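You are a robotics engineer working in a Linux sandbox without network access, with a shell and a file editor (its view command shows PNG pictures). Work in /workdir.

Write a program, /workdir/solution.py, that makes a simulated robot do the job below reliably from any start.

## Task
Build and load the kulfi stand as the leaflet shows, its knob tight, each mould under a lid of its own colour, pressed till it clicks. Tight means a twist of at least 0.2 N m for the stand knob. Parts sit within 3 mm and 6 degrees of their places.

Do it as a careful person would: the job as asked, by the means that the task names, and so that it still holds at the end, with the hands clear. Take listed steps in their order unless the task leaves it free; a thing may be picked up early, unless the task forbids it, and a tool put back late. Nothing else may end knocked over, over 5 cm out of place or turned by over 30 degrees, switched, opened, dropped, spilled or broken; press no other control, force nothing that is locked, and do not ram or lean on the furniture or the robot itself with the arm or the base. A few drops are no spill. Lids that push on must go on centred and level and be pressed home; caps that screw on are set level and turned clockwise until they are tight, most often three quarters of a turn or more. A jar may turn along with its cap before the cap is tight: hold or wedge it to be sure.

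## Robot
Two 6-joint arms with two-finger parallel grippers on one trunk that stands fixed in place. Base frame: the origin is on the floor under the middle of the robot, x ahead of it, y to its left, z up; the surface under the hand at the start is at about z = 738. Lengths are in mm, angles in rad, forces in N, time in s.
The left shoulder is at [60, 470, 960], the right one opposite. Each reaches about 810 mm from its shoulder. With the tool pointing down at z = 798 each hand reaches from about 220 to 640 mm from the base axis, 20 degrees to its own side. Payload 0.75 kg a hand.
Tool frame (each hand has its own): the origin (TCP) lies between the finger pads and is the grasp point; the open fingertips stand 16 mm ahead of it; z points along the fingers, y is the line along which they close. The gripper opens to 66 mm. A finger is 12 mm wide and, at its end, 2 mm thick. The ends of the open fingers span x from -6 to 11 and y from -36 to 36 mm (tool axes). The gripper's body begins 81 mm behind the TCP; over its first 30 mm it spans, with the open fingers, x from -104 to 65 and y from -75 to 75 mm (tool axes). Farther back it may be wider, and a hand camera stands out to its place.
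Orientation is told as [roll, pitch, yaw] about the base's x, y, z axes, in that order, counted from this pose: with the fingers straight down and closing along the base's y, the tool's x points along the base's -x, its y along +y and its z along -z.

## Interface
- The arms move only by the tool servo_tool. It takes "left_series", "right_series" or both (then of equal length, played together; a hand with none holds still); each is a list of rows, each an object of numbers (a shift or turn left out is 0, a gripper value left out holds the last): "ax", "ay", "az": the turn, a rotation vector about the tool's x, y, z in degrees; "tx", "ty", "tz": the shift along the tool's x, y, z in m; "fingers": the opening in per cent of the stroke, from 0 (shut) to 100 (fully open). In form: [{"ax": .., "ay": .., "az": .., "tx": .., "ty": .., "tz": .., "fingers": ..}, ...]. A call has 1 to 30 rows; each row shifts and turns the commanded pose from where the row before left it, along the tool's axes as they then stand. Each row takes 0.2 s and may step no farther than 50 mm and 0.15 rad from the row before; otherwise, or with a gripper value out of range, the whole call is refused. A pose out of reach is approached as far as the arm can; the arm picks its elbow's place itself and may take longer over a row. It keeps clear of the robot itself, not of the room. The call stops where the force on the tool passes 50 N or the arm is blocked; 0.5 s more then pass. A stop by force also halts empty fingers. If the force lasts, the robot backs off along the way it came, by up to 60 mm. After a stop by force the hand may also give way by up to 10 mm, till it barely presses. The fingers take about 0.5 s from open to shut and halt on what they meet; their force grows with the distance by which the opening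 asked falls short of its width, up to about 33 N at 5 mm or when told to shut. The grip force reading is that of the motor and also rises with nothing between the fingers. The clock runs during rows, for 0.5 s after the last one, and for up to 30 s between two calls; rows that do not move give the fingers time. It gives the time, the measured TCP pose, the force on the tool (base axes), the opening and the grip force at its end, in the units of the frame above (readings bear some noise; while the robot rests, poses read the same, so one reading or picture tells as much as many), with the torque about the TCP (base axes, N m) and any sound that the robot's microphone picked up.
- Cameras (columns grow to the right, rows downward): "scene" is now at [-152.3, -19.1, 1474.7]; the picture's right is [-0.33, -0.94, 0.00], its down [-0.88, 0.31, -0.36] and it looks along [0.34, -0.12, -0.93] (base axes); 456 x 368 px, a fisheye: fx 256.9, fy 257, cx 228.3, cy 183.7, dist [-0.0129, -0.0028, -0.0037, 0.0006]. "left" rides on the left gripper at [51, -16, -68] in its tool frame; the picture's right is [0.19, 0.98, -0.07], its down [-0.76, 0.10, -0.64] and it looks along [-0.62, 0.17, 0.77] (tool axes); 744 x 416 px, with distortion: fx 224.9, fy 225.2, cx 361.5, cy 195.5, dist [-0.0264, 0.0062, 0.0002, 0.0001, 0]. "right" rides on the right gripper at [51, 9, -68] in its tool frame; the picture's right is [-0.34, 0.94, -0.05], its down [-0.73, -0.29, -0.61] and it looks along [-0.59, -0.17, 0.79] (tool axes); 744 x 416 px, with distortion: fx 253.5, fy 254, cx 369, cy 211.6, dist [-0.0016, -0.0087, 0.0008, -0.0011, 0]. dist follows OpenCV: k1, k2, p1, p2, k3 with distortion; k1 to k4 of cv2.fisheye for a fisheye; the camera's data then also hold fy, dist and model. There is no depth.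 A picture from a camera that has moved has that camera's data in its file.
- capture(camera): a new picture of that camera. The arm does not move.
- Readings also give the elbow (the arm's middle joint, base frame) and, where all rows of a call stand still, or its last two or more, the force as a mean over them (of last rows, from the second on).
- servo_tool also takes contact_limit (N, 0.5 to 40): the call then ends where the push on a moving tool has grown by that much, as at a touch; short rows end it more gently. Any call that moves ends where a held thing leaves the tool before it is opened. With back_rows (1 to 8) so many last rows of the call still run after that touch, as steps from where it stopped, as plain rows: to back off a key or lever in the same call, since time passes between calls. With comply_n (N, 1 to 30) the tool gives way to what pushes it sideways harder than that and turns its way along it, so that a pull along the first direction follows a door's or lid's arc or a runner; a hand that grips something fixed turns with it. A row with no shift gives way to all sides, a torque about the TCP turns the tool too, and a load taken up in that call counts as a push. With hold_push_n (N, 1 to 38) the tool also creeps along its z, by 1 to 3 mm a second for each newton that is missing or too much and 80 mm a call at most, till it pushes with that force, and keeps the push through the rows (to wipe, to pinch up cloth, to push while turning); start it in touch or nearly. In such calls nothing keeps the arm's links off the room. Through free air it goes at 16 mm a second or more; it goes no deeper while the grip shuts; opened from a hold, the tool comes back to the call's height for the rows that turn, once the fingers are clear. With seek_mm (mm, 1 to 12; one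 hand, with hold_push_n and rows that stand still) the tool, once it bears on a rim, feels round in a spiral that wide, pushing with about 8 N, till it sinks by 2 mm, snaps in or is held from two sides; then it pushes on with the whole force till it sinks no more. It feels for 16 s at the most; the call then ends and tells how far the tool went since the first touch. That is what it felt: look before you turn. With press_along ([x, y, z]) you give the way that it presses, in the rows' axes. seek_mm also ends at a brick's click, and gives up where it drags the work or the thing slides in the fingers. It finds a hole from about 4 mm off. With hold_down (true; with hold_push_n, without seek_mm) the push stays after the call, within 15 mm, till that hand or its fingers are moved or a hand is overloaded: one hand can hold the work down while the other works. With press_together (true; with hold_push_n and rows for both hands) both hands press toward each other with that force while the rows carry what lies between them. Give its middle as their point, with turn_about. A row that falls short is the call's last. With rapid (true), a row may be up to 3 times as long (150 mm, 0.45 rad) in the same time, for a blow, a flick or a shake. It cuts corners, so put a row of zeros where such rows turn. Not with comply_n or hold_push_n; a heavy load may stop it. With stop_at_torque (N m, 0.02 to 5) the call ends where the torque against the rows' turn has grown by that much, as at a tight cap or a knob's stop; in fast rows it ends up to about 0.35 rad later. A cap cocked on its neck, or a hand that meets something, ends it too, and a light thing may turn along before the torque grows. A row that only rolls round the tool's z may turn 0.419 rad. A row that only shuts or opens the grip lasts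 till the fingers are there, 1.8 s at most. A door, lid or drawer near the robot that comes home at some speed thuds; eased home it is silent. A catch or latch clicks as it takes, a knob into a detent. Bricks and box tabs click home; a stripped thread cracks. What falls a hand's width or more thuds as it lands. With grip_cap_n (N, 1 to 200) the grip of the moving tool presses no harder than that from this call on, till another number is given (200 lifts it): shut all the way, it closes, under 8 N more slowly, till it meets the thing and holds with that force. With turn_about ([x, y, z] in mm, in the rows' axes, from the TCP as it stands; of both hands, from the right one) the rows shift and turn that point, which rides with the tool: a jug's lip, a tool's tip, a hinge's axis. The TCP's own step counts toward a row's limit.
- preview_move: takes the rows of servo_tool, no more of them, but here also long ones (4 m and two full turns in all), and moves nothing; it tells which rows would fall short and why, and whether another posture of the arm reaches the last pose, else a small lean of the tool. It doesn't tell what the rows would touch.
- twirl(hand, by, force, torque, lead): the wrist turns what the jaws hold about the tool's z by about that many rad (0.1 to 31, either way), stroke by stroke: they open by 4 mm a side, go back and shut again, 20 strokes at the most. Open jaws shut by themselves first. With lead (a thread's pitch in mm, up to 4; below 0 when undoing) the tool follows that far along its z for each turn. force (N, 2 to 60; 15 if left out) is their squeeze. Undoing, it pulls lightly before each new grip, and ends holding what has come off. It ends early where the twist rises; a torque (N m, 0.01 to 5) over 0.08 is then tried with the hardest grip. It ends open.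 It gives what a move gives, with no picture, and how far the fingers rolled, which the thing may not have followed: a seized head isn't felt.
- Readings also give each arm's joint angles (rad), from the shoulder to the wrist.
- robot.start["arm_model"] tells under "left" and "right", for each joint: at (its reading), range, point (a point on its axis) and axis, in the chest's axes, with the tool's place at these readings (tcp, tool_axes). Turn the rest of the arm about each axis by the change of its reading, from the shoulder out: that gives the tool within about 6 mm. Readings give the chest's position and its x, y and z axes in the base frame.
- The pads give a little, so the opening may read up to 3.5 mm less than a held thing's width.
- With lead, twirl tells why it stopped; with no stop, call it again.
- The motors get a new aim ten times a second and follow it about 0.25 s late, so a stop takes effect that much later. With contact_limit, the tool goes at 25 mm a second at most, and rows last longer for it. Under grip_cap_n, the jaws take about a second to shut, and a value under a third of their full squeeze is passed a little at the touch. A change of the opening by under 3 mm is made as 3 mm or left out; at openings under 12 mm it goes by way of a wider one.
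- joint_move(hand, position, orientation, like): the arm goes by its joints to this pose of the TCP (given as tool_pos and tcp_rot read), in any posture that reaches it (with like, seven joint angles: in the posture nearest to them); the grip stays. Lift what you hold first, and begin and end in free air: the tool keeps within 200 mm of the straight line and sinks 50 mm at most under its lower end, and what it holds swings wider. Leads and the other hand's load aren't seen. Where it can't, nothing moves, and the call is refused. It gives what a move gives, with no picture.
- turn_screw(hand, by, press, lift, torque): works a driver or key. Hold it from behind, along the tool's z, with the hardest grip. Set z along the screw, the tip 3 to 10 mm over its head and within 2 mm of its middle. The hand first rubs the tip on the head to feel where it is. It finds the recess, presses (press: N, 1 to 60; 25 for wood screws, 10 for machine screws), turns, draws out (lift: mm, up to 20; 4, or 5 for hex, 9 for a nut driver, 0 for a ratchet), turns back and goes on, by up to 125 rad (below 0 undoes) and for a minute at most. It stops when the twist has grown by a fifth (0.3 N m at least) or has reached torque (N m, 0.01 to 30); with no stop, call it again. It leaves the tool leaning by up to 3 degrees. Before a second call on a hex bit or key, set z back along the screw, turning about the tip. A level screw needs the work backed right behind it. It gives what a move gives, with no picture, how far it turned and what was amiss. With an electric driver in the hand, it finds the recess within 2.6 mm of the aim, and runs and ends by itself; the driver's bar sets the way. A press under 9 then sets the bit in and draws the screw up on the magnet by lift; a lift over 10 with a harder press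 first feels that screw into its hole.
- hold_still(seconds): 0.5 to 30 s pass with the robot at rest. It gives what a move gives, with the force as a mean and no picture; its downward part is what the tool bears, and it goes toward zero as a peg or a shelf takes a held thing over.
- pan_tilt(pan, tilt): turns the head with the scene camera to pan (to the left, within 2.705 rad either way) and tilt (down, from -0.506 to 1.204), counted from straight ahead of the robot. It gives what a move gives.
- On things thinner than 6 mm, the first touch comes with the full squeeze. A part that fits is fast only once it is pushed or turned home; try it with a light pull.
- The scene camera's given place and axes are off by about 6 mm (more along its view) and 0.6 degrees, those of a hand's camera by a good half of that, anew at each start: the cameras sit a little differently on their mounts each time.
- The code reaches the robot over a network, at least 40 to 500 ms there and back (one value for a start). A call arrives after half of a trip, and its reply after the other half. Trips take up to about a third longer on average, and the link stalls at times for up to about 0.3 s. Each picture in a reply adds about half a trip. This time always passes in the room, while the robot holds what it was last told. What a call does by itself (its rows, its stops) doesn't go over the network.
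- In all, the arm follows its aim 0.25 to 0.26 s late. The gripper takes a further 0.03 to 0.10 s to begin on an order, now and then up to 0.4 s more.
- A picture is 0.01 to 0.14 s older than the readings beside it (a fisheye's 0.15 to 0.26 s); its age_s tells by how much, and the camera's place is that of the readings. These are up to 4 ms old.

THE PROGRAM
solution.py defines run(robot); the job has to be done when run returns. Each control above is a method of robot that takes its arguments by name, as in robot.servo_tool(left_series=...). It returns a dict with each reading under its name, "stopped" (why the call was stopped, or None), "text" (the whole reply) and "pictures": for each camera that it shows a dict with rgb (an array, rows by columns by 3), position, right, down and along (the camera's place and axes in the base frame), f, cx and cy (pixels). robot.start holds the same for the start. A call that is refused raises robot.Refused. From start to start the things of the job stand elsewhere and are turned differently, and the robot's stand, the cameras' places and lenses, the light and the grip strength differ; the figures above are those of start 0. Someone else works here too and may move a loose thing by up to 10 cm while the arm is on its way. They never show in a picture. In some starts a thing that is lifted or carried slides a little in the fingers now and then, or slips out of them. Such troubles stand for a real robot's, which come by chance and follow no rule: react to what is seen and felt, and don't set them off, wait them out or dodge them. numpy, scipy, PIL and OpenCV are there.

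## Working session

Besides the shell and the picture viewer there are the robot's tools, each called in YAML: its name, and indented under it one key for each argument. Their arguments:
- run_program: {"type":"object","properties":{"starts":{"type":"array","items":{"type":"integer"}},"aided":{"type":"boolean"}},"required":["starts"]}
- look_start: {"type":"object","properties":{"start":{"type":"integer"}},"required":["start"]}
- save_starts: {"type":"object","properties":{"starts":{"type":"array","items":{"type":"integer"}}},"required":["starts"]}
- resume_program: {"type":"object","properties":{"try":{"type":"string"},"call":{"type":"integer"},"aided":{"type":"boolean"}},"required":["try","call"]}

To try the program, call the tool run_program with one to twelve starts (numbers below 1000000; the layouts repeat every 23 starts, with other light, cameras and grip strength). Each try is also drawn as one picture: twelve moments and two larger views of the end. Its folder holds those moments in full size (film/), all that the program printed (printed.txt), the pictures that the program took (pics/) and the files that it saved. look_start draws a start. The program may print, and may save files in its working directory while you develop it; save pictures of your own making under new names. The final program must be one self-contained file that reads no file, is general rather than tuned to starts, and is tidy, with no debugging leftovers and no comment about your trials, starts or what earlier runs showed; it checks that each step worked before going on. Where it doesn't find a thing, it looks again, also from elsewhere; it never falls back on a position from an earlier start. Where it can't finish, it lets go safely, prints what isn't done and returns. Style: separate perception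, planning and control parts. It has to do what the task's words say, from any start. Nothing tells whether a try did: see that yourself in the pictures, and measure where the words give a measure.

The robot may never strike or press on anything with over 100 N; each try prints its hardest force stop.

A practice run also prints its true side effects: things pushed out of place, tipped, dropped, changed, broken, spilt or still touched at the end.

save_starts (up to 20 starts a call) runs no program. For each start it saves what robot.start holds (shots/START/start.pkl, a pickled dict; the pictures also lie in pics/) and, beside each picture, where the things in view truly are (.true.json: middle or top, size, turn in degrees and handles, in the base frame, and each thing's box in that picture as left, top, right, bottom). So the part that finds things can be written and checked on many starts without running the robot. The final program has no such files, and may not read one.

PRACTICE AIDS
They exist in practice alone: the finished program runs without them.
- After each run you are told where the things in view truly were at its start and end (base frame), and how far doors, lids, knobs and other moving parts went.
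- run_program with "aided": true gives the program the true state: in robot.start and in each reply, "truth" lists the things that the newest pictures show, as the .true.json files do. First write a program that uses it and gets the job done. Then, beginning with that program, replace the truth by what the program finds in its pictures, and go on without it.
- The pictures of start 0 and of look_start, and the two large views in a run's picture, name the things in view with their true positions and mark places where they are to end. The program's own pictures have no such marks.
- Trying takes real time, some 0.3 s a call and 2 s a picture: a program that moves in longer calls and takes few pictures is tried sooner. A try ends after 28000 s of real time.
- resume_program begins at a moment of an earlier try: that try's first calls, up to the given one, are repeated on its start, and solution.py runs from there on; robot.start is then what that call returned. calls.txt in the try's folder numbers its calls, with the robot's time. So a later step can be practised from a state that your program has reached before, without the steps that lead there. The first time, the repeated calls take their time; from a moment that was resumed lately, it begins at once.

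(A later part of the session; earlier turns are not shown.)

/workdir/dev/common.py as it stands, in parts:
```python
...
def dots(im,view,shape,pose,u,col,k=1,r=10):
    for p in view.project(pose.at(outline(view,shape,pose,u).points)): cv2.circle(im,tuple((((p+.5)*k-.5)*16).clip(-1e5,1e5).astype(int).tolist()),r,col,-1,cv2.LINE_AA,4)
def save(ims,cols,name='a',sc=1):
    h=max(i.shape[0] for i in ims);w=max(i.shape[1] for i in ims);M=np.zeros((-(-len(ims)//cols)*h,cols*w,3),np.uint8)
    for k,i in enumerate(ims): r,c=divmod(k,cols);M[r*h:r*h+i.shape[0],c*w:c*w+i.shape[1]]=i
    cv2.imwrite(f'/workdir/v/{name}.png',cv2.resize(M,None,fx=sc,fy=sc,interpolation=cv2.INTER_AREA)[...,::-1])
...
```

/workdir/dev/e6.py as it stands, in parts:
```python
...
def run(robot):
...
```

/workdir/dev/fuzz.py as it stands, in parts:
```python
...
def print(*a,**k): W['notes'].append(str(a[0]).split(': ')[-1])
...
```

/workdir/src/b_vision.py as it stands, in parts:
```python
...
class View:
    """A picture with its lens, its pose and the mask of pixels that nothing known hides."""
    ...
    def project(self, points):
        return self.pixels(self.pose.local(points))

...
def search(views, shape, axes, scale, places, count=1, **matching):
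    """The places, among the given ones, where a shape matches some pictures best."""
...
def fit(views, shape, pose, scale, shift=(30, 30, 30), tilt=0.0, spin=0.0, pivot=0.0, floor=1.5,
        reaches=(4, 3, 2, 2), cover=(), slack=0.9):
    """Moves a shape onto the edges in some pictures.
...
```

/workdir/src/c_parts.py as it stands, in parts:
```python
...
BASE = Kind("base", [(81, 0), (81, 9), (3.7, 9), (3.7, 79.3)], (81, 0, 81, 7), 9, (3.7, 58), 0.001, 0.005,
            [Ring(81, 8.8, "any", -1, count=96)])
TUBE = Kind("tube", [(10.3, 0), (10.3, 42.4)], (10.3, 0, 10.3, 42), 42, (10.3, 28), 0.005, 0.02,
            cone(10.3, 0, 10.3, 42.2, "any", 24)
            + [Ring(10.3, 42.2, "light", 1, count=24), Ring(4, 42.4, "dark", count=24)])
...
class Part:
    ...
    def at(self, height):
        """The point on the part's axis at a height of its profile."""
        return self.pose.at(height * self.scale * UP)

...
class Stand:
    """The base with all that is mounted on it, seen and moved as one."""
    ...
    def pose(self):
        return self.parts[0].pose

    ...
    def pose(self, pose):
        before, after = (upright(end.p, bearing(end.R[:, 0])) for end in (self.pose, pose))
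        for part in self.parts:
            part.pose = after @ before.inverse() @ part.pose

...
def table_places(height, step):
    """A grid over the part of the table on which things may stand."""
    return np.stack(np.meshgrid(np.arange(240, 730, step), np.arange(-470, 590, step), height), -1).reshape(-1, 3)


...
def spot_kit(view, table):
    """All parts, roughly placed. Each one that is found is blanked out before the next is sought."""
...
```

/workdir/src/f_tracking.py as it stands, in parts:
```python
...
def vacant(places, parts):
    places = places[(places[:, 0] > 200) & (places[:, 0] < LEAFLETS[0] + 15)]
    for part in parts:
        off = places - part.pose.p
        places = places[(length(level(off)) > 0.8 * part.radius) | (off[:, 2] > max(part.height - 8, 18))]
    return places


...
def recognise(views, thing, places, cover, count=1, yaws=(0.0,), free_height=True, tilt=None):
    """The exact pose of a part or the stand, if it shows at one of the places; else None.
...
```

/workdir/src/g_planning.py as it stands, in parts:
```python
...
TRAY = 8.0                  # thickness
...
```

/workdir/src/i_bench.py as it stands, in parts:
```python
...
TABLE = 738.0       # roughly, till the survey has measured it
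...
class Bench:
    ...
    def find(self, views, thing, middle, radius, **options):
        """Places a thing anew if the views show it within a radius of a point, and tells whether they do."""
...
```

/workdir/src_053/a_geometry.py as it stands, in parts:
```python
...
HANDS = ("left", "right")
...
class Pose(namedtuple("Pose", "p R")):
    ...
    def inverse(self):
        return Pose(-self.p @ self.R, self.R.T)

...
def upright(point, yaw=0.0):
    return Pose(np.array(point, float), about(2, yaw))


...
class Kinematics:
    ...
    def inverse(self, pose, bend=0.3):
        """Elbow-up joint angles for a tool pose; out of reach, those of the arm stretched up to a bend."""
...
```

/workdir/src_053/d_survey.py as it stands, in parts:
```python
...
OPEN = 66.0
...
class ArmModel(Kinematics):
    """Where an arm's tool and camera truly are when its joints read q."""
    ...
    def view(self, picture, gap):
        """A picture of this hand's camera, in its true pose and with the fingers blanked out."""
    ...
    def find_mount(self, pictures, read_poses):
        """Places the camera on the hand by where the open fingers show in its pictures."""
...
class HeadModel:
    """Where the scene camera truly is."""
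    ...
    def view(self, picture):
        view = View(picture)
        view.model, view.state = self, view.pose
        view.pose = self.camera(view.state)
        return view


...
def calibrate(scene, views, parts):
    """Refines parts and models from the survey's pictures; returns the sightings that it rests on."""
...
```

View /workdir/runs/054_start207/film.png

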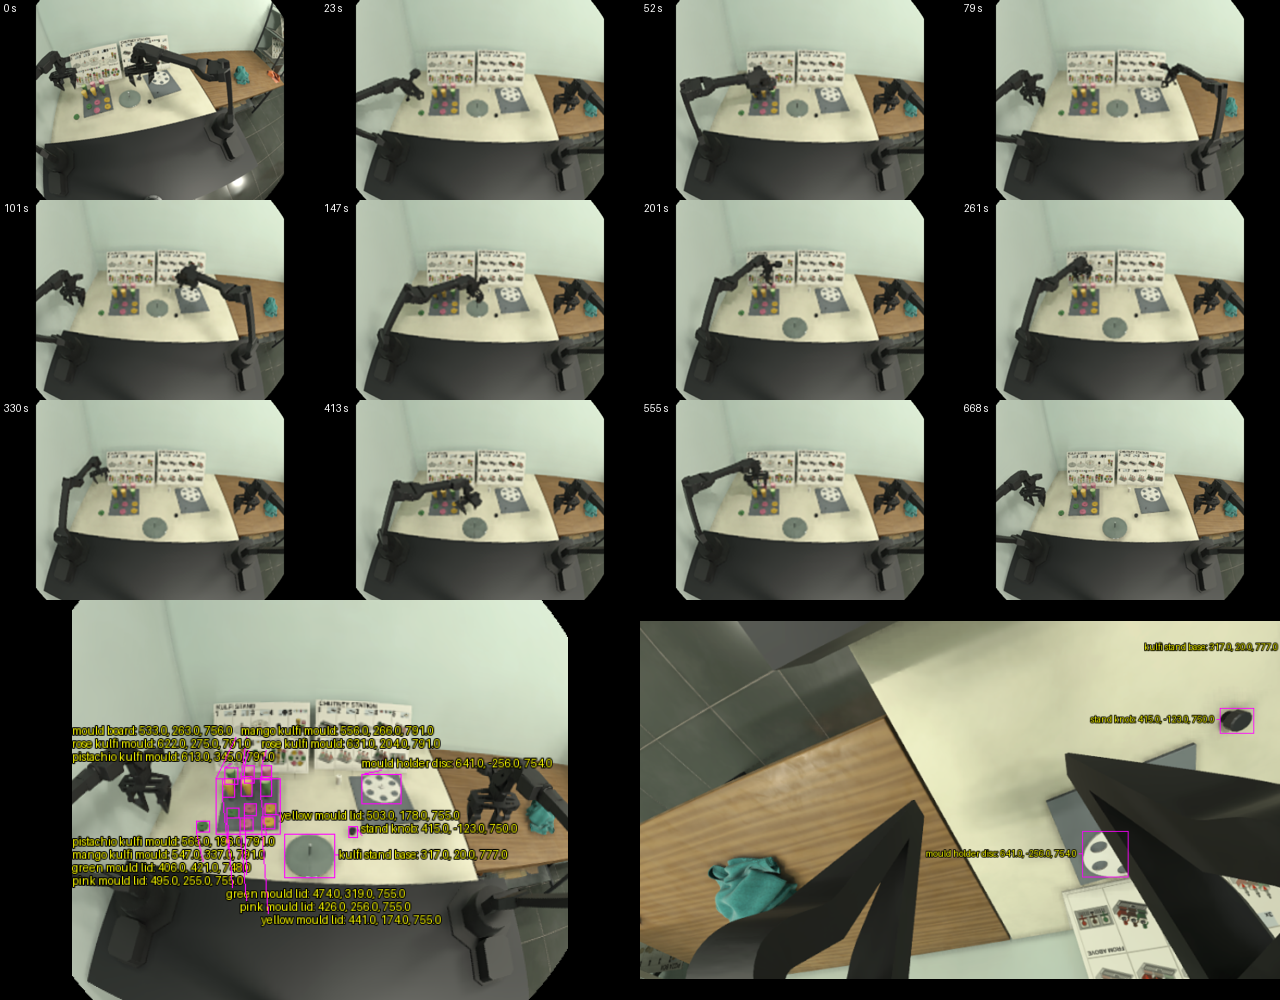

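```bash
cd /workdir; cp -r src src_054; ls runs/054_start207/pics | head -80 | tr '\n' ' '; head -c 1500 runs/054_start207/calls.txt; cat dev/t11.py; cat runs/054_start207/pics/$(ls runs/054_start207/pics | grep json | sed -n 6p)
```

```text
000_left.json 000_left.png 000_right.json 000_right.png 000_scene.json 000_scene.png 010_scene.json 010_scene.png 014_left.json 014_left.png 018_left.json 018_left.png 022_left.json 022_left.png 026_left.json 026_left.png 030_left.json 030_left.png 034_left.json 034_left.png 037_left.json 037_left.png 041_left.json 041_left.png 048_right.json 048_right.png 052_right.json 052_right.png 055_right.json 055_right.png 060_right.json 060_right.png 064_right.json 064_right.png 068_right.json 068_right.png 071_right.json 071_right.png 075_right.json 075_right.png 082_left.json 082_left.png 085_left.json 085_left.png 089_left.json 089_left.png 109_left.json 109_left.png 112_left.json 112_left.png 116_left.json 116_left.png 119_left.json 119_left.png 124_left.json 124_left.png 127_left.json 127_left.png 131_left.json 131_left.png 134_left.json 134_left.png 138_left.json 138_left.png 141_left.json 141_left.png 144_left.json 144_left.png 148_left.json 148_left.png 152_left.json 152_left.png 156_left.json 156_left.png 159_left.json 159_left.png 163_left.json 163_left.png 167_left.json 167_left.png 1 0.9 s joint_move
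2 1.9 s joint_move
3 3.3 s pan_tilt
4 6.5 s servo_tool
5 7.4 s joint_move
6 12.4 s servo_tool
7 13.4 s joint_move
8 13.6 s capture
9 23.3 s servo_tool
10 24.2 s joint_move
11 24.5 s capture
12 28.2 s servo_tool
13 29.1 s joint_move
14 29.4 s capture
15 33.5 s servo_tool
16 34.4 s joint_move
17 34.7 s capture
18 39.8 s servo_tool
19 41.0 s joint_move
20 41.2 s capture
21 46.3 s servo_tool
22 47.3 s joint_move
23 47.7 s capture
24 51.0 s servo_tool
25 51.9 s joint_move
26 52.2 s capture
27 55.7 s servo_tool
28 56.6 s joint_move
29 56.9 s capture
30 60.7 s servo_tool
31 61.7 s joint_move
32 61.9 s capture
33 67.7 s servo_tool
34 68.6 s joint_move
35 72.6 s servo_tool
36 73.6 s joint_move
37 73.8 s capture
38 77.7 s servo_tool
39 78.6 s joint_move
40 78.9 s capture
41 82.6 s servo_tool
42 83.5 s joint_move
43 83.8 s capture
44 88.8 s servo_tool
45 89.8 s joint_move
46 90.0 s capture
47 95.4 s servo_tool
48 96.3 s joint_move
49 96.6 s capture
50 99.7 s servo_tool
51 100.7 s joint_move
52 100.9 s capture
53 104.8 s servo_tool
54 105.8 s joint_move
55 106.0 s capture
56 109.9 s servo_tool
57 110.9 s joint_move
58 111.1 s capture
59 127.8 s servo_tool
60 128.8 s joint_move
61 134.4 s servo_tool
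62 135.3 s joint_move
63 135.6 s capture
64 140.9 s servo_tool
65 141.8 s joint_move
66 142.1 s capture
67 147.0 s servo_tool
68 148.0 s joint_move
69 148.3 s capture
70 150.7 s servo_tool
71 153.6 s servo_tool
72 156.6 s servo_tool
73 159.5 s servo_tool
74 162.5 s servo_toofrom common import *
import json
for s in map(int,sys.argv[1:]):
    st=pickle.load(open(f'/workdir/shots/{s}/start.pkl','rb'))
    T=[t for t in json.load(open(glob.glob(f'/workdir/shots/{s}/pics/*scene.true.json')[0]))['things'] if 'board' not in t['name']]
    L,R=ArmModel(st,'left'),ArmModel(st,'right');P=true_parts(T);g=lambda k:next(p for p in P if p.kind is k);base=g(BASE);z=base.pose.p[2];S=Stand(base)
    oth=lambda *q:[p for p in P if p not in q]
    lean=lambda G:'--' if G is None else '%d'%round(np.arcsin(-G.R[2,0])/DEG)
    pl=stand_place(L,R,S,oth(base),14);way=pl.p-base.pose.p;m=min((L,R),key=lambda m:length(m.shoulder-base.pose.p))
    out=[s,'u%.2f'%base.scale,pl.p[:2],lean(plan_grasp(m,Room(z,oth(base)),base,[pl],pull=unit(way)))];S.pose=pl
    def do(seat,m):
        G=plan_grasp(m,Room(z,oth(seat.part)),seat.part,[seat.rest()],seat.fitting.steepest);o=lean(G)
        if G is None: o+='(%s)'%lean(plan_grasp(m,Room(z,oth(seat.part)),seat.part,spare_places(seat.part,oth(seat.part),z)[:1]))
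        else:
            c=Room(z,oth(seat.part)).clearance(G.at(hand_points(m,opening(seat.part))))
            if c<5: o+='c%.0f'%c
            w=G.at(hand_points(m,66))[:,1].max()
            if w>565: o+='w%.0f'%w
            if not route(m,Room(z+CUPS,P),hand_points(m,66),Pose(np.array([400,np.sign(m.shoulder[1])*250,950.]),TOOL_DOWN),G.moved(-50*G.R[:,2])): o+='NOWAY'
        seat.part.pose=seat.rest();S.parts.append(seat.part);return o
    out+=['|']+[do(Seat(g(k),base),R) for k in (TUBE,DISC,KNOB)]
    near=lambda k,c:min((p for p in oth(*S.parts) if p.kind is k and p.colour==c),key=lambda p:length(p.pose.p-L.shoulder))
    first=[lean(plan_grasp(L,Room(z,oth(p)),p,[Seat(p,g(DISC),loading_holes(g(DISC),L)[0]).rest()])) for p in (near(MOULD,c) for c in COLOURS)]
    out+=['|',*first,'|']+[do(Seat(near(MOULD,c),g(DISC),h),L) for c,h in zip(COLOURS*2,loading_holes(g(DISC),L))]
    out+=['|']+[do(Seat(near(LID,m.colour),m),L) for m in S.parts[4:10]]
    print(*out,flush=True)
{"position": [433.9, 410.2, 990.8], "right": [0.5497, 0.8314, -0.0817], "down": [0.5439, -0.2819, 0.7904], "along": [0.6341, -0.4788, -0.6072], "f": 223.3, "cx": 362.0, "cy": 211.1, "fy": 223.8, "dist": [-0.0042, 0.0063, 0.0008, 0.001, 0], "model": "radial", "age_s": 0.086}
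```

```bash
cd /workdir && cat dev/common.py; cat mont.py; ls runs/054_start207/pics/*.png | wc -l; python mont.py v/a.png 3 0.7 runs/054_start207/pics/{048,052,055,060,064,068,071,075}_right.png runs/054_start207/pics/{116,119,124,127}_left.png; ls shots | tr '\n' ' '
```

```text
import pickle,sys,glob,time
exec(''.join(open(f).read() for f in sorted(glob.glob('/workdir/src/*.py'))))
exec(open('/workdir/dev/e6.py').read().split('def run')[0])
np.set_printoptions(suppress=True,linewidth=220,precision=2)
def dots(im,view,shape,pose,u,col,k=1,r=10):
    for p in view.project(pose.at(outline(view,shape,pose,u).points)): cv2.circle(im,tuple((((p+.5)*k-.5)*16).clip(-1e5,1e5).astype(int).tolist()),r,col,-1,cv2.LINE_AA,4)
def save(ims,cols,name='a',sc=1):
    h=max(i.shape[0] for i in ims);w=max(i.shape[1] for i in ims);M=np.zeros((-(-len(ims)//cols)*h,cols*w,3),np.uint8)
    for k,i in enumerate(ims): r,c=divmod(k,cols);M[r*h:r*h+i.shape[0],c*w:c*w+i.shape[1]]=i
    cv2.imwrite(f'/workdir/v/{name}.png',cv2.resize(M,None,fx=sc,fy=sc,interpolation=cv2.INTER_AREA)[...,::-1])
def surveys(only=None):
    for s in only or (3,4,6,8,9,12,14,15,17,19,21,23):
        st,T,log=pickle.load(open(f'/workdir/runs/011_start{s}/log.pkl','rb'));yield s,st,true_parts(T),log
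def surveyed(only=None):
    C=pickle.load(open('/workdir/dev/surv.pkl','rb'))
    for s,st,P,log in surveys(only):
        head,M,parts,X=C[s];parts=[Part(globals()[k.upper()],*a) for k,*a in parts]
        for p in P: p.pose=X.inverse()@p.pose
        yield s,head.view(log[0][1]),[M[c].view(p,66) for c,p,r in log[1:]],M,parts,P
import io
class Un(pickle.Unpickler):
    def persistent_load(s,k): return None if k=='robot' else globals()[k]
def ck(run,name): return Un(io.BytesIO(pickle.load(open(glob.glob(f'/workdir/runs/{run}*/ck_{name}.pkl')[0],'rb'))[1])).load()
import sys,cv2,numpy as np
# usage: mont.py out cols scale files...
out,cols,sc=sys.argv[1],int(sys.argv[2]),float(sys.argv[3])
ims=[]
for f in sys.argv[4:]:
    crop=None
    if ':' in f:
        f,c=f.split(':'); crop=[int(x) for x in c.split(',')]
    im=cv2.imread(f)
    if crop: im=im[crop[1]:crop[3],crop[0]:crop[2]]
    im=cv2.resize(im,None,fx=sc,fy=sc,interpolation=cv2.INTER_CUBIC if sc>1 else cv2.INTER_AREA)
    cv2.putText(im,'/'.join(f.split('/')[-3:]).replace('/pics','').replace('.png',''),(3,12),0,0.4,(0,255,255),1)
    ims.append(im)
h=max(i.shape[0] for i in ims);w=max(i.shape[1] for i in ims)
rows=(len(ims)+cols-1)//cols
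M=np.zeros((rows*h,cols*w,3),np.uint8)
for k,i in enumerate(ims):
    r,c=divmod(k,cols);M[r*h:r*h+i.shape[0],c*w:c*w+i.shape[1]]=i
cv2.imwrite(out,M)
89
0 1 10 11 12 13 14 15 16 17 18 19 2 20 21 22 23 24 25 26 27 28 29 3 30 31 4 5 6 7 8 9 
```

save_starts:
  starts: [207]

```text
shots/207: start.pkl, pics/000_scene.true.json, pics/000_right.true.json, pics/000_left.true.json
```

View /workdir/v/a.png

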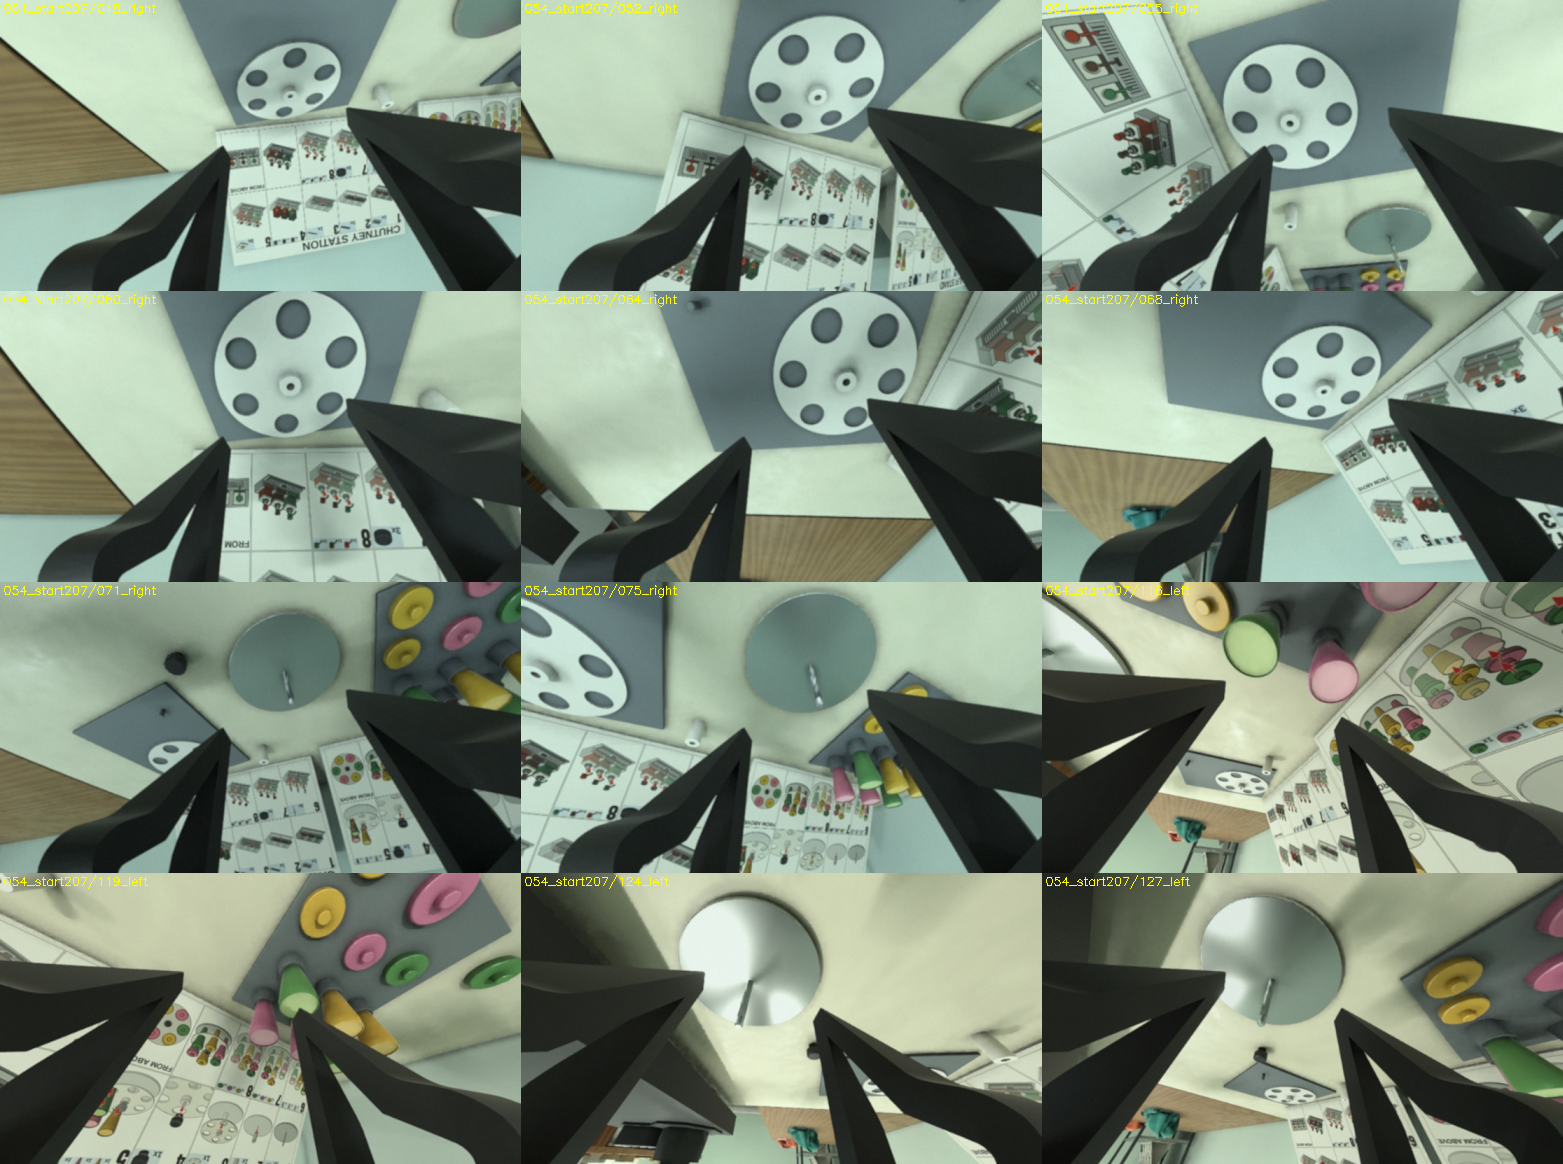

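```bash
cd /workdir && cat dev/e6.py | sed -n 1,30p; cat > dev/rp.py <<'P'
from common import *
import json,os
def pics(run):
    out=[]
    for f in sorted(glob.glob(f'/workdir/runs/{run}/pics/*.png'),key=lambda f:int(os.path.basename(f).split('_')[0])):
        n,c=os.path.basename(f)[:-4].split('_')
        if int(n): out.append((int(n),c,f))
    return out
def load(f): return dict(json.load(open(f[:-3]+'json')),rgb=cv2.imread(f)[...,::-1].copy())
def resurvey(run):
    s=int(run.split('start')[1]);st=pickle.load(open(f'/workdir/shots/{s}/start.pkl','rb'))
    P=pics(run);head=HeadModel();ov=load(P[0][2]);parts=spot_kit(head.view(ov),TABLE);M={};V={};k=1
    for h in HANDS:
        m=M[h]=ArmModel(st,h);ps=[]
        while P[k][1]==h and len(ps)<8: ps.append(load(P[k][2]));k+=1
        m.find_mount(ps,[View(p).pose@m.given_mount.inverse() for p in ps]);V[h]=[m.view(p,OPEN) for p in ps]
    calibrate(head.view(ov),V['left']+V['right'],parts[:-1])
    return head.view(ov),M,V,parts,P[k:]
P
cat > dev/t50.py <<'P'
from rp import *
import common
ov,M,V,parts,rest=resurvey('054_start207')
tube=parts[-1];base=[p for p in parts if p.kind is BASE][0];tube.scale=base.scale
print('spot',tube.pose.p,'base',base.pose.p,base.scale)
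_fit=common.fit
def f2(v,s,p,*a,**k):
    f=_fit(v,s,p,*a,**k);print('  fit',p.p,'->',f.pose.p,f.pose.R[:,2],'%.2f %.2f'%(f.support,f.seen));return f
common.fit=f2
places=vacant(table_places(base.pose.p[2]+TRAY,3.0),parts[:-1]);places=places[places[:,1]<100]
for m in search(V['right'],tube.edges,np.eye(3),tube.scale,places,8,blur=1.6,hidden=0.2): print(m.score,m.pose.p)
print(recognise(V['right'],tube,places,parts[:-1],3))
P
cd dev && time python t50.py
```

```text
import pickle
cn=dict(yell='yellow',mang='yellow',pink='pink',rose='pink',gree='green',pist='green')
def true_parts(T):
    u=sum(t['size'][0] for t in T if 'disc' in t['name'] or 'base' in t['name'])/2/162.2;out=[]
    for t in T:
        n=t['name'];k=LID if 'lid' in n else DISC if 'disc' in n else BASE if 'base' in n else TUBE if 'tube' in n else KNOB if 'knob' in n else MOULD
        p=Part(k,cn.get(n[:4]));p.scale=u;p.pose=upright(t['centre'][:2]+[t['foot_top_z'][0]],t['yaw']*DEG);p.tilt=t['tilt'];out.append(p)
    return out
def run(robot):
    arms={h:Arm(robot,h) for h in HANDS};log=[]
    robot.pan_tilt(pan=.05,tilt=.8)
    park={h:Pose(np.array([270,sg*440,1000.]),tool_axes(0)) for h,sg in zip(HANDS,(1,-1))}
    for h,a in arms.items(): a.follow([a.model.angles(park[h])])
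    r=robot.capture(camera='scene');P=true_parts(r['truth']);log.append(('scene',r['pictures']['scene'],None))
    room=Room(750,P)
    tg=dict(left=np.mean([p.at(p.kind.focus) for p in P if p.colour],0),right=[p.pose.p for p in P if p.kind is DISC][0])
    lids=np.mean([p.pose.p for p in P if p.kind is LID],0)
    for (h,a),sg in zip(arms.items(),(1,-1)):
        own=tg[h];other=[p.pose.p for p in P if p.kind is BASE][0]
        V=[(own,0,30,330),(own,-30,20,260),(own,-85,0,250),(own,0,5,230),(own,85,0,250),(own,55,25,280),(other,45,15,300),(other,-5,15,260)]
        if h=='left': V.insert(0,(np.array([780,150,800.]),20,35,300))
        for t,yaw,lean,d in V:
            pose=viewpoint(a.model,t,bearing(t-a.model.shoulder)+sg*yaw*DEG,lean*DEG,d)
            q=a.model.angles(pose);p2=a.model.tool(q);pts=hand_points(a.model,OPEN);c=room.clearance(p2.at(pts))
            if c<40 or a.model.margin(q)<-.08: print('skip',h,yaw,round(c),round(a.model.margin(q),2));continue
            a.travel(p2,room,pts,35)
            log.append((h,robot.capture(camera=h)['pictures'][h],dict(a.reading)))
        a.travel(park[h],room,pts,35)
    pickle.dump((dict(robot.start),r['truth'],log),open('log.pkl','wb'))
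spot [728.  66. 743.] base [482.91  11.31 738.32] 1.001261395135925
0.31334415823221207 [729.    85.   746.32]
0.30865953862667084 [654.   -77.   746.32]
0.30820371583104134 [ 570.   -251.    746.32]
0.29136055428534746 [ 600.   -311.    746.32]
0.2890431135892868 [ 672.   -176.    746.32]
0.28869914449751377 [ 687.   -206.    746.32]
0.28610431775450706 [ 702.   -281.    746.32]
0.28445274755358696 [ 594.   -197.    746.32]
  fit [729.    85.   746.32] -> [725.05  83.01 744.64] [0. 0. 1.] 0.30 0.43
  fit [654.   -77.   746.32] -> [653.33 -78.31 745.86] [ 0. -0.  1.] 0.34 0.58
  fit [ 570.   -251.    746.32] -> [ 570.66 -251.69  747.86] [ 0.01 -0.    1.  ] 0.13 0.87
None
real	0m22.461s
user	0m21.332s
sys	0m1.427s
```

```bash
cd /workdir/dev && cat > t51.py <<'P'
from rp import *
import common
ov,M,V,parts,rest=resurvey('054_start207')
tube=parts[-1];base=[p for p in parts if p.kind is BASE][0];tube.scale=base.scale
print([(str(p),p.pose.p.round()) for p in parts if not p.colour])
b=Bench.__new__(Bench);b.parts=parts;b.stand=Stand(base);b.table=base.pose.p[2];base.pose=upright([317,20,b.table])
W={n:M[c].view(load(f),66) for n,c,f in rest if n>112 and n<200}
ims=[]
for pair in [(116,119),(131,134),(138,141),(144,148),(152,156),(159,163)]:
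    vs=[W[n] for n in pair];ok=b.find(vs,tube,tube.pose.p,120);print(pair,ok,tube.pose.p,tube.pose.R[:,2])
    if ok:
        print(fit(vs,tube.edges,tube.pose,tube.scale,cover=parts[:-1])[1:])
        for v in vs:
            im=v.rgb.astype(np.uint8).copy();dots(im,v,tube.edges,tube.pose,tube.scale,(255,0,0),r=16);ims.append(im)
save(ims[:6],2,'a',.9)
ims=[]
for v in V['right']:
    p=upright([664,-79,b.table]);c=v.project(p.at([0,0,21])).astype(int)
    if 40<c[0]<704 and 40<c[1]<376:
        im=cv2.resize(v.rgb.astype(np.uint8),None,fx=4,fy=4,interpolation=cv2.INTER_CUBIC);dots(im,v,TUBE.edges,p,tube.scale,(255,0,0),4,16);ims.append(im[4*c[1]-160:4*c[1]+160,4*c[0]-160:4*c[0]+160])
save(ims,4,'b')
P
time python t51.py
```

```text
[('disc', array([ 641., -254.,  747.])), ('base', array([483.,  11., 738.])), ('knob', array([ 414., -118.,  743.])), ('tube', array([728.,  66., 743.]))]
(116, 119) True [682.22 175.84 753.15] [-0.04  1.   -0.06]
(np.float64(0.6785714285714286), np.float64(0.6086956521739131))
(131, 134) False [682.22 175.84 753.15] [-0.04  1.   -0.06]
(138, 141) True [717.19 265.01 768.34] [ 0.99 -0.11 -0.03]
(np.float64(0.6739130434782609), np.float64(1.0))
(144, 148) False [717.19 265.01 768.34] [ 0.99 -0.11 -0.03]
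(152, 156) False [717.19 265.01 768.34] [ 0.99 -0.11 -0.03]
(159, 163) False [717.19 265.01 768.34] [ 0.99 -0.11 -0.03]
real	0m24.985s
user	0m24.187s
sys	0m1.410s
```

View /workdir/v/a.png

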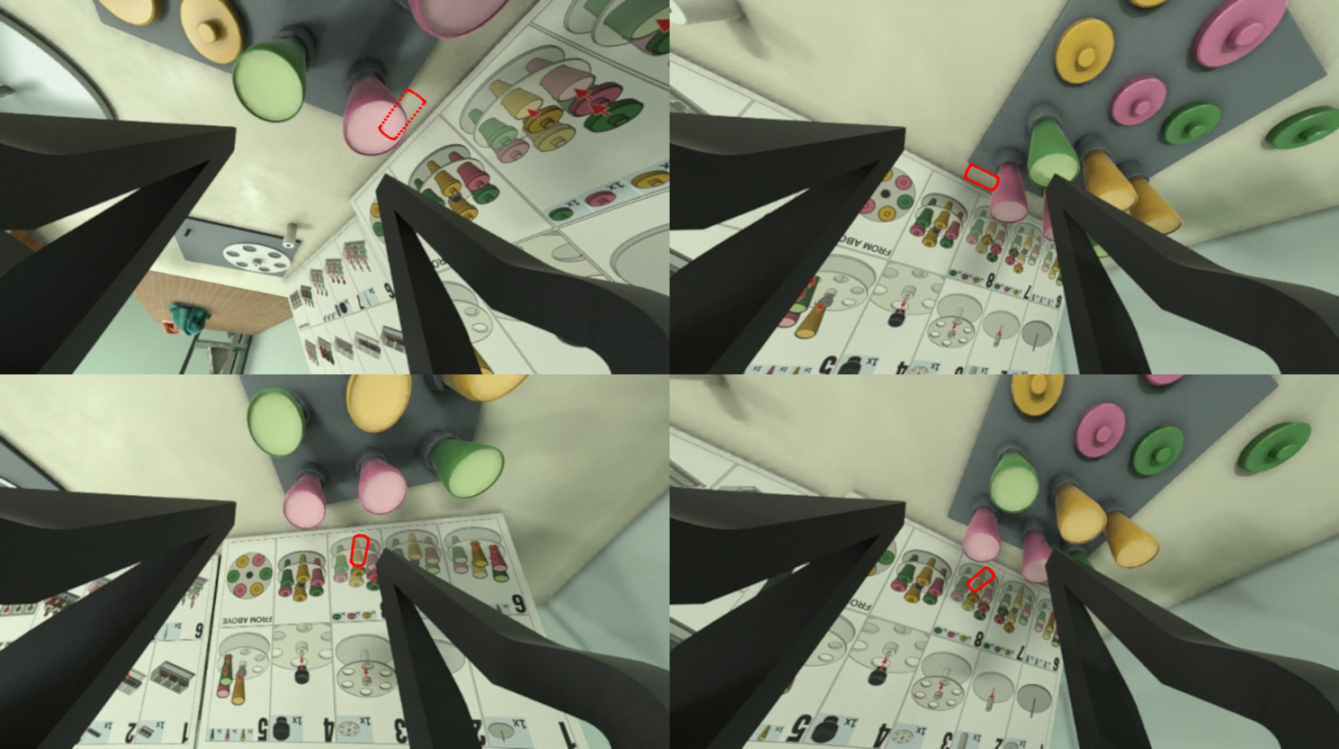

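View /workdir/v/b.png

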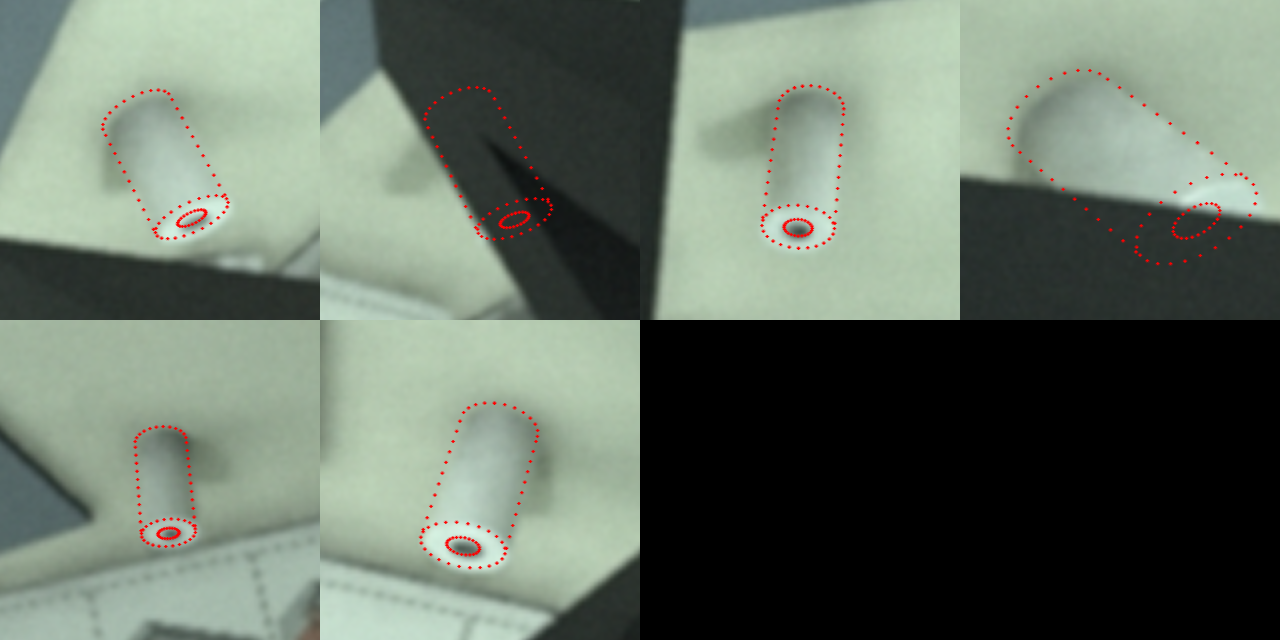

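```bash
cd /workdir && grep -h "fit recognise tube" runs/034*/out.txt runs/045*/out.txt | awk '{ if ($0 ~ /sup 0\.[6-9]|sup 1/) print }' | grep -v "ax \[ *-\?0\.[0-9]* \+-\?0\.[0-9]* *\]" | cut -c1-150 | head -40; cat dev/show.py; ls runs/*/ck_1.pkl | wc -l; ls runs/*/views.pkl | wc -l; cat dev/t41.py | head -30
```

```text
  fit recognise tube [124, 127] sup 0.93 seen 1.00 p [500.6 -24.1 747.2] d [-0.1  0.4 -4.2] ax [ -0.6 -57.3]
  fit recognise tube [124, 127] sup 0.67 seen 1.00 p [500.6 -61.8 747.1] d [-0.2  0.2 -4.3] ax [ 0.  57.3]
  fit recognise tube [124, 127] sup 0.95 seen 1.00 p [500.6 -24.1 747.3] d [-0.1  0.4 -4.1] ax [ -0.5 -57.3]
  fit recognise tube [124, 127] sup 0.93 seen 1.00 p [500.6 -24.1 747.3] d [ 4.9  2.9 -4.1] ax [ -0.5 -57.3]
  fit recognise tube [130] sup 0.91 seen 1.00 p [500.2 -24.3 747. ] d [-0.5 -0.2 -0.3] ax [  0.2 -57.3]
  fit recognise tube [124, 127, 130] sup 0.93 seen 1.00 p [500.4 -24.2 747.3] d [0.3 0.1 0.3] ax [ -0.2 -57.3]
  fit recognise tube [124, 127] sup 0.96 seen 1.00 p [ 395.2 -240.5  769.7] d [-1.3  2.8  4.4] ax [51.  26.2]
  fit recognise tube [124, 127] sup 0.96 seen 1.00 p [ 395.2 -240.5  769.7] d [ 1.2 -2.2  4.4] ax [51.  26.2]
  fit recognise tube [124, 127] sup 0.97 seen 1.00 p [ 434.2 -220.5  769.4] d [ 0.2 -4.7  4.2] ax [-51.  -26.1]
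  fit recognise tube [124, 127] sup 0.96 seen 1.00 p [ 434.2 -220.5  769.4] d [ 0.2 -4.7  4.2] ax [-51.  -26.2]
  fit recognise tube [131] sup 1.00 seen 1.00 p [ 434.2 -219.8  768.1] d [-0.  -0.7 -1.3] ax [-51.2 -25.5]
  fit recognise tube [124, 127, 131] sup 0.83 seen 1.00 p [ 434.2 -220.2  769.1] d [-0.7  0.4  1. ] ax [-51.  -26.2]
from common import *
def load(run,only=None):
    R,M=pickle.load(open(glob.glob(f'/workdir/runs/{run}/views.pkl')[0],'rb'));models={}
    for h,d in M.items():
        m=ArmModel.__new__(ArmModel);m.__dict__.update(d);m.given_mount=Pose(*m.given_mount);models[h]=m
    V={}
    for r in R:
        if only and r['n'] not in only: continue
        if r['pic']['rgb'].ndim<3: r['pic']['rgb']=cv2.imdecode(r['pic']['rgb'],1)
        v=models[r['hand']].view(r['pic'],r['gap']);v.rec=r;V[r['n']]=v
    return V,models
def part_of(f): return Part(globals()[f[0][0].upper()],f[0][1],f[1],Pose(*f[2]))
def crop(v,p,size,draw=True,more=()):
    px=v.project(p.pose.at(p.surface()));lo=(px.min(0)-8).clip(0,[700,380]);hi=(px.max(0)+8).clip(40,[744,416]);k=size/(hi-lo).max()
    lo=lo.astype(int);hi=hi.astype(int);im=cv2.resize(v.rgb.astype(np.uint8),None,fx=k,fy=k,interpolation=cv2.INTER_CUBIC)
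    if draw:
        for q in (p,*more): dots(im,v,q.edges,q.pose,q.scale,(0,255,255) if q.colour else (255,0,0),k,14)
    a,b=(lo*k).astype(int),(hi*k).astype(int);im=im[a[1]:b[1],a[0]:b[0]].copy();cv2.putText(im,str(v.rec['n']),(2,12),0,.45,(255,255,0));return im
if __name__=='__main__':
    V,M=load(sys.argv[1],[int(n.strip('rf')) for n in sys.argv[4:]]);ims=[]
    for n in sys.argv[4:]:
        v=V[int(n.strip('rf'))];F=v.rec['fits']
        if 'f' in n or not F:
            im=v.rgb.astype(np.uint8)
            if 'r' not in n:
                for f in F:
                    if f[0]: p=part_of(f);dots(im,v,p.edges,p.pose,p.scale,(0,255,255) if f[3]>.6 else (255,0,0),1,12)
            cv2.putText(im,n,(2,12),0,.45,(255,255,0));ims.append(im if 'f' in n else cv2.resize(im,None,fx=int(sys.argv[2])/744,fy=int(sys.argv[2])/744))
        else: ims.append(crop(v,part_of(max(F[::-1],key=lambda f:f[3]>.3)),int(sys.argv[2]),'r' not in n))
    save(ims,int(sys.argv[3]))
77
104
from show import *
import re,os
D=[]
for run in sorted(os.listdir('/workdir/runs')):
    if run[:3] not in('036','040','041','045','050','051','052') or not os.path.exists(f'/workdir/runs/{run}/views.pkl'): continue
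    L=open(f'/workdir/runs/{run}/out.txt').read().split('\n');want={}
    for i,l in enumerate(L):
        m=re.match(r'  fit find_hold (\w+) mould \[(\d+)\] sup (\S+) seen \S+ p \[(.*?)\] d \[(.*?)\]',l)
        if m and L[i-1].startswith('  take'):
            p=np.array(m[4].split(),float);d=np.array(m[5].split(),float);dz=None
            for k in L[i+1:i+9]:
                mm=re.match(r'  lower . .*#\d+ \[(.*?)\].* to \[(.*?)\]',k)
                if mm: dz=float(mm[1].split()[2])-float(mm[2].split()[2]);break
            want[int(m[2])]=(p,d,dz)
    if not want: continue
    V,M=load(run,list(want))
    for n,(p,d,dz) in want.items():
        if n not in V: continue
        v=V[n];f=v.rec['fits'][0]
        if Pose(*f[2]).R[2,2]<.9: continue
        D.append((run,n,f,p,d,dz,dict(rgb=v.rgb.astype(np.uint8),clear=v.clear.astype(np.uint8),pose=tuple(v.pose),focal=v.focal,centre=v.centre,distortion=v.distortion,fisheye=False,masks={})))
pickle.dump(D,open('/workdir/dev/held.pkl','wb'));print(len(D))
```

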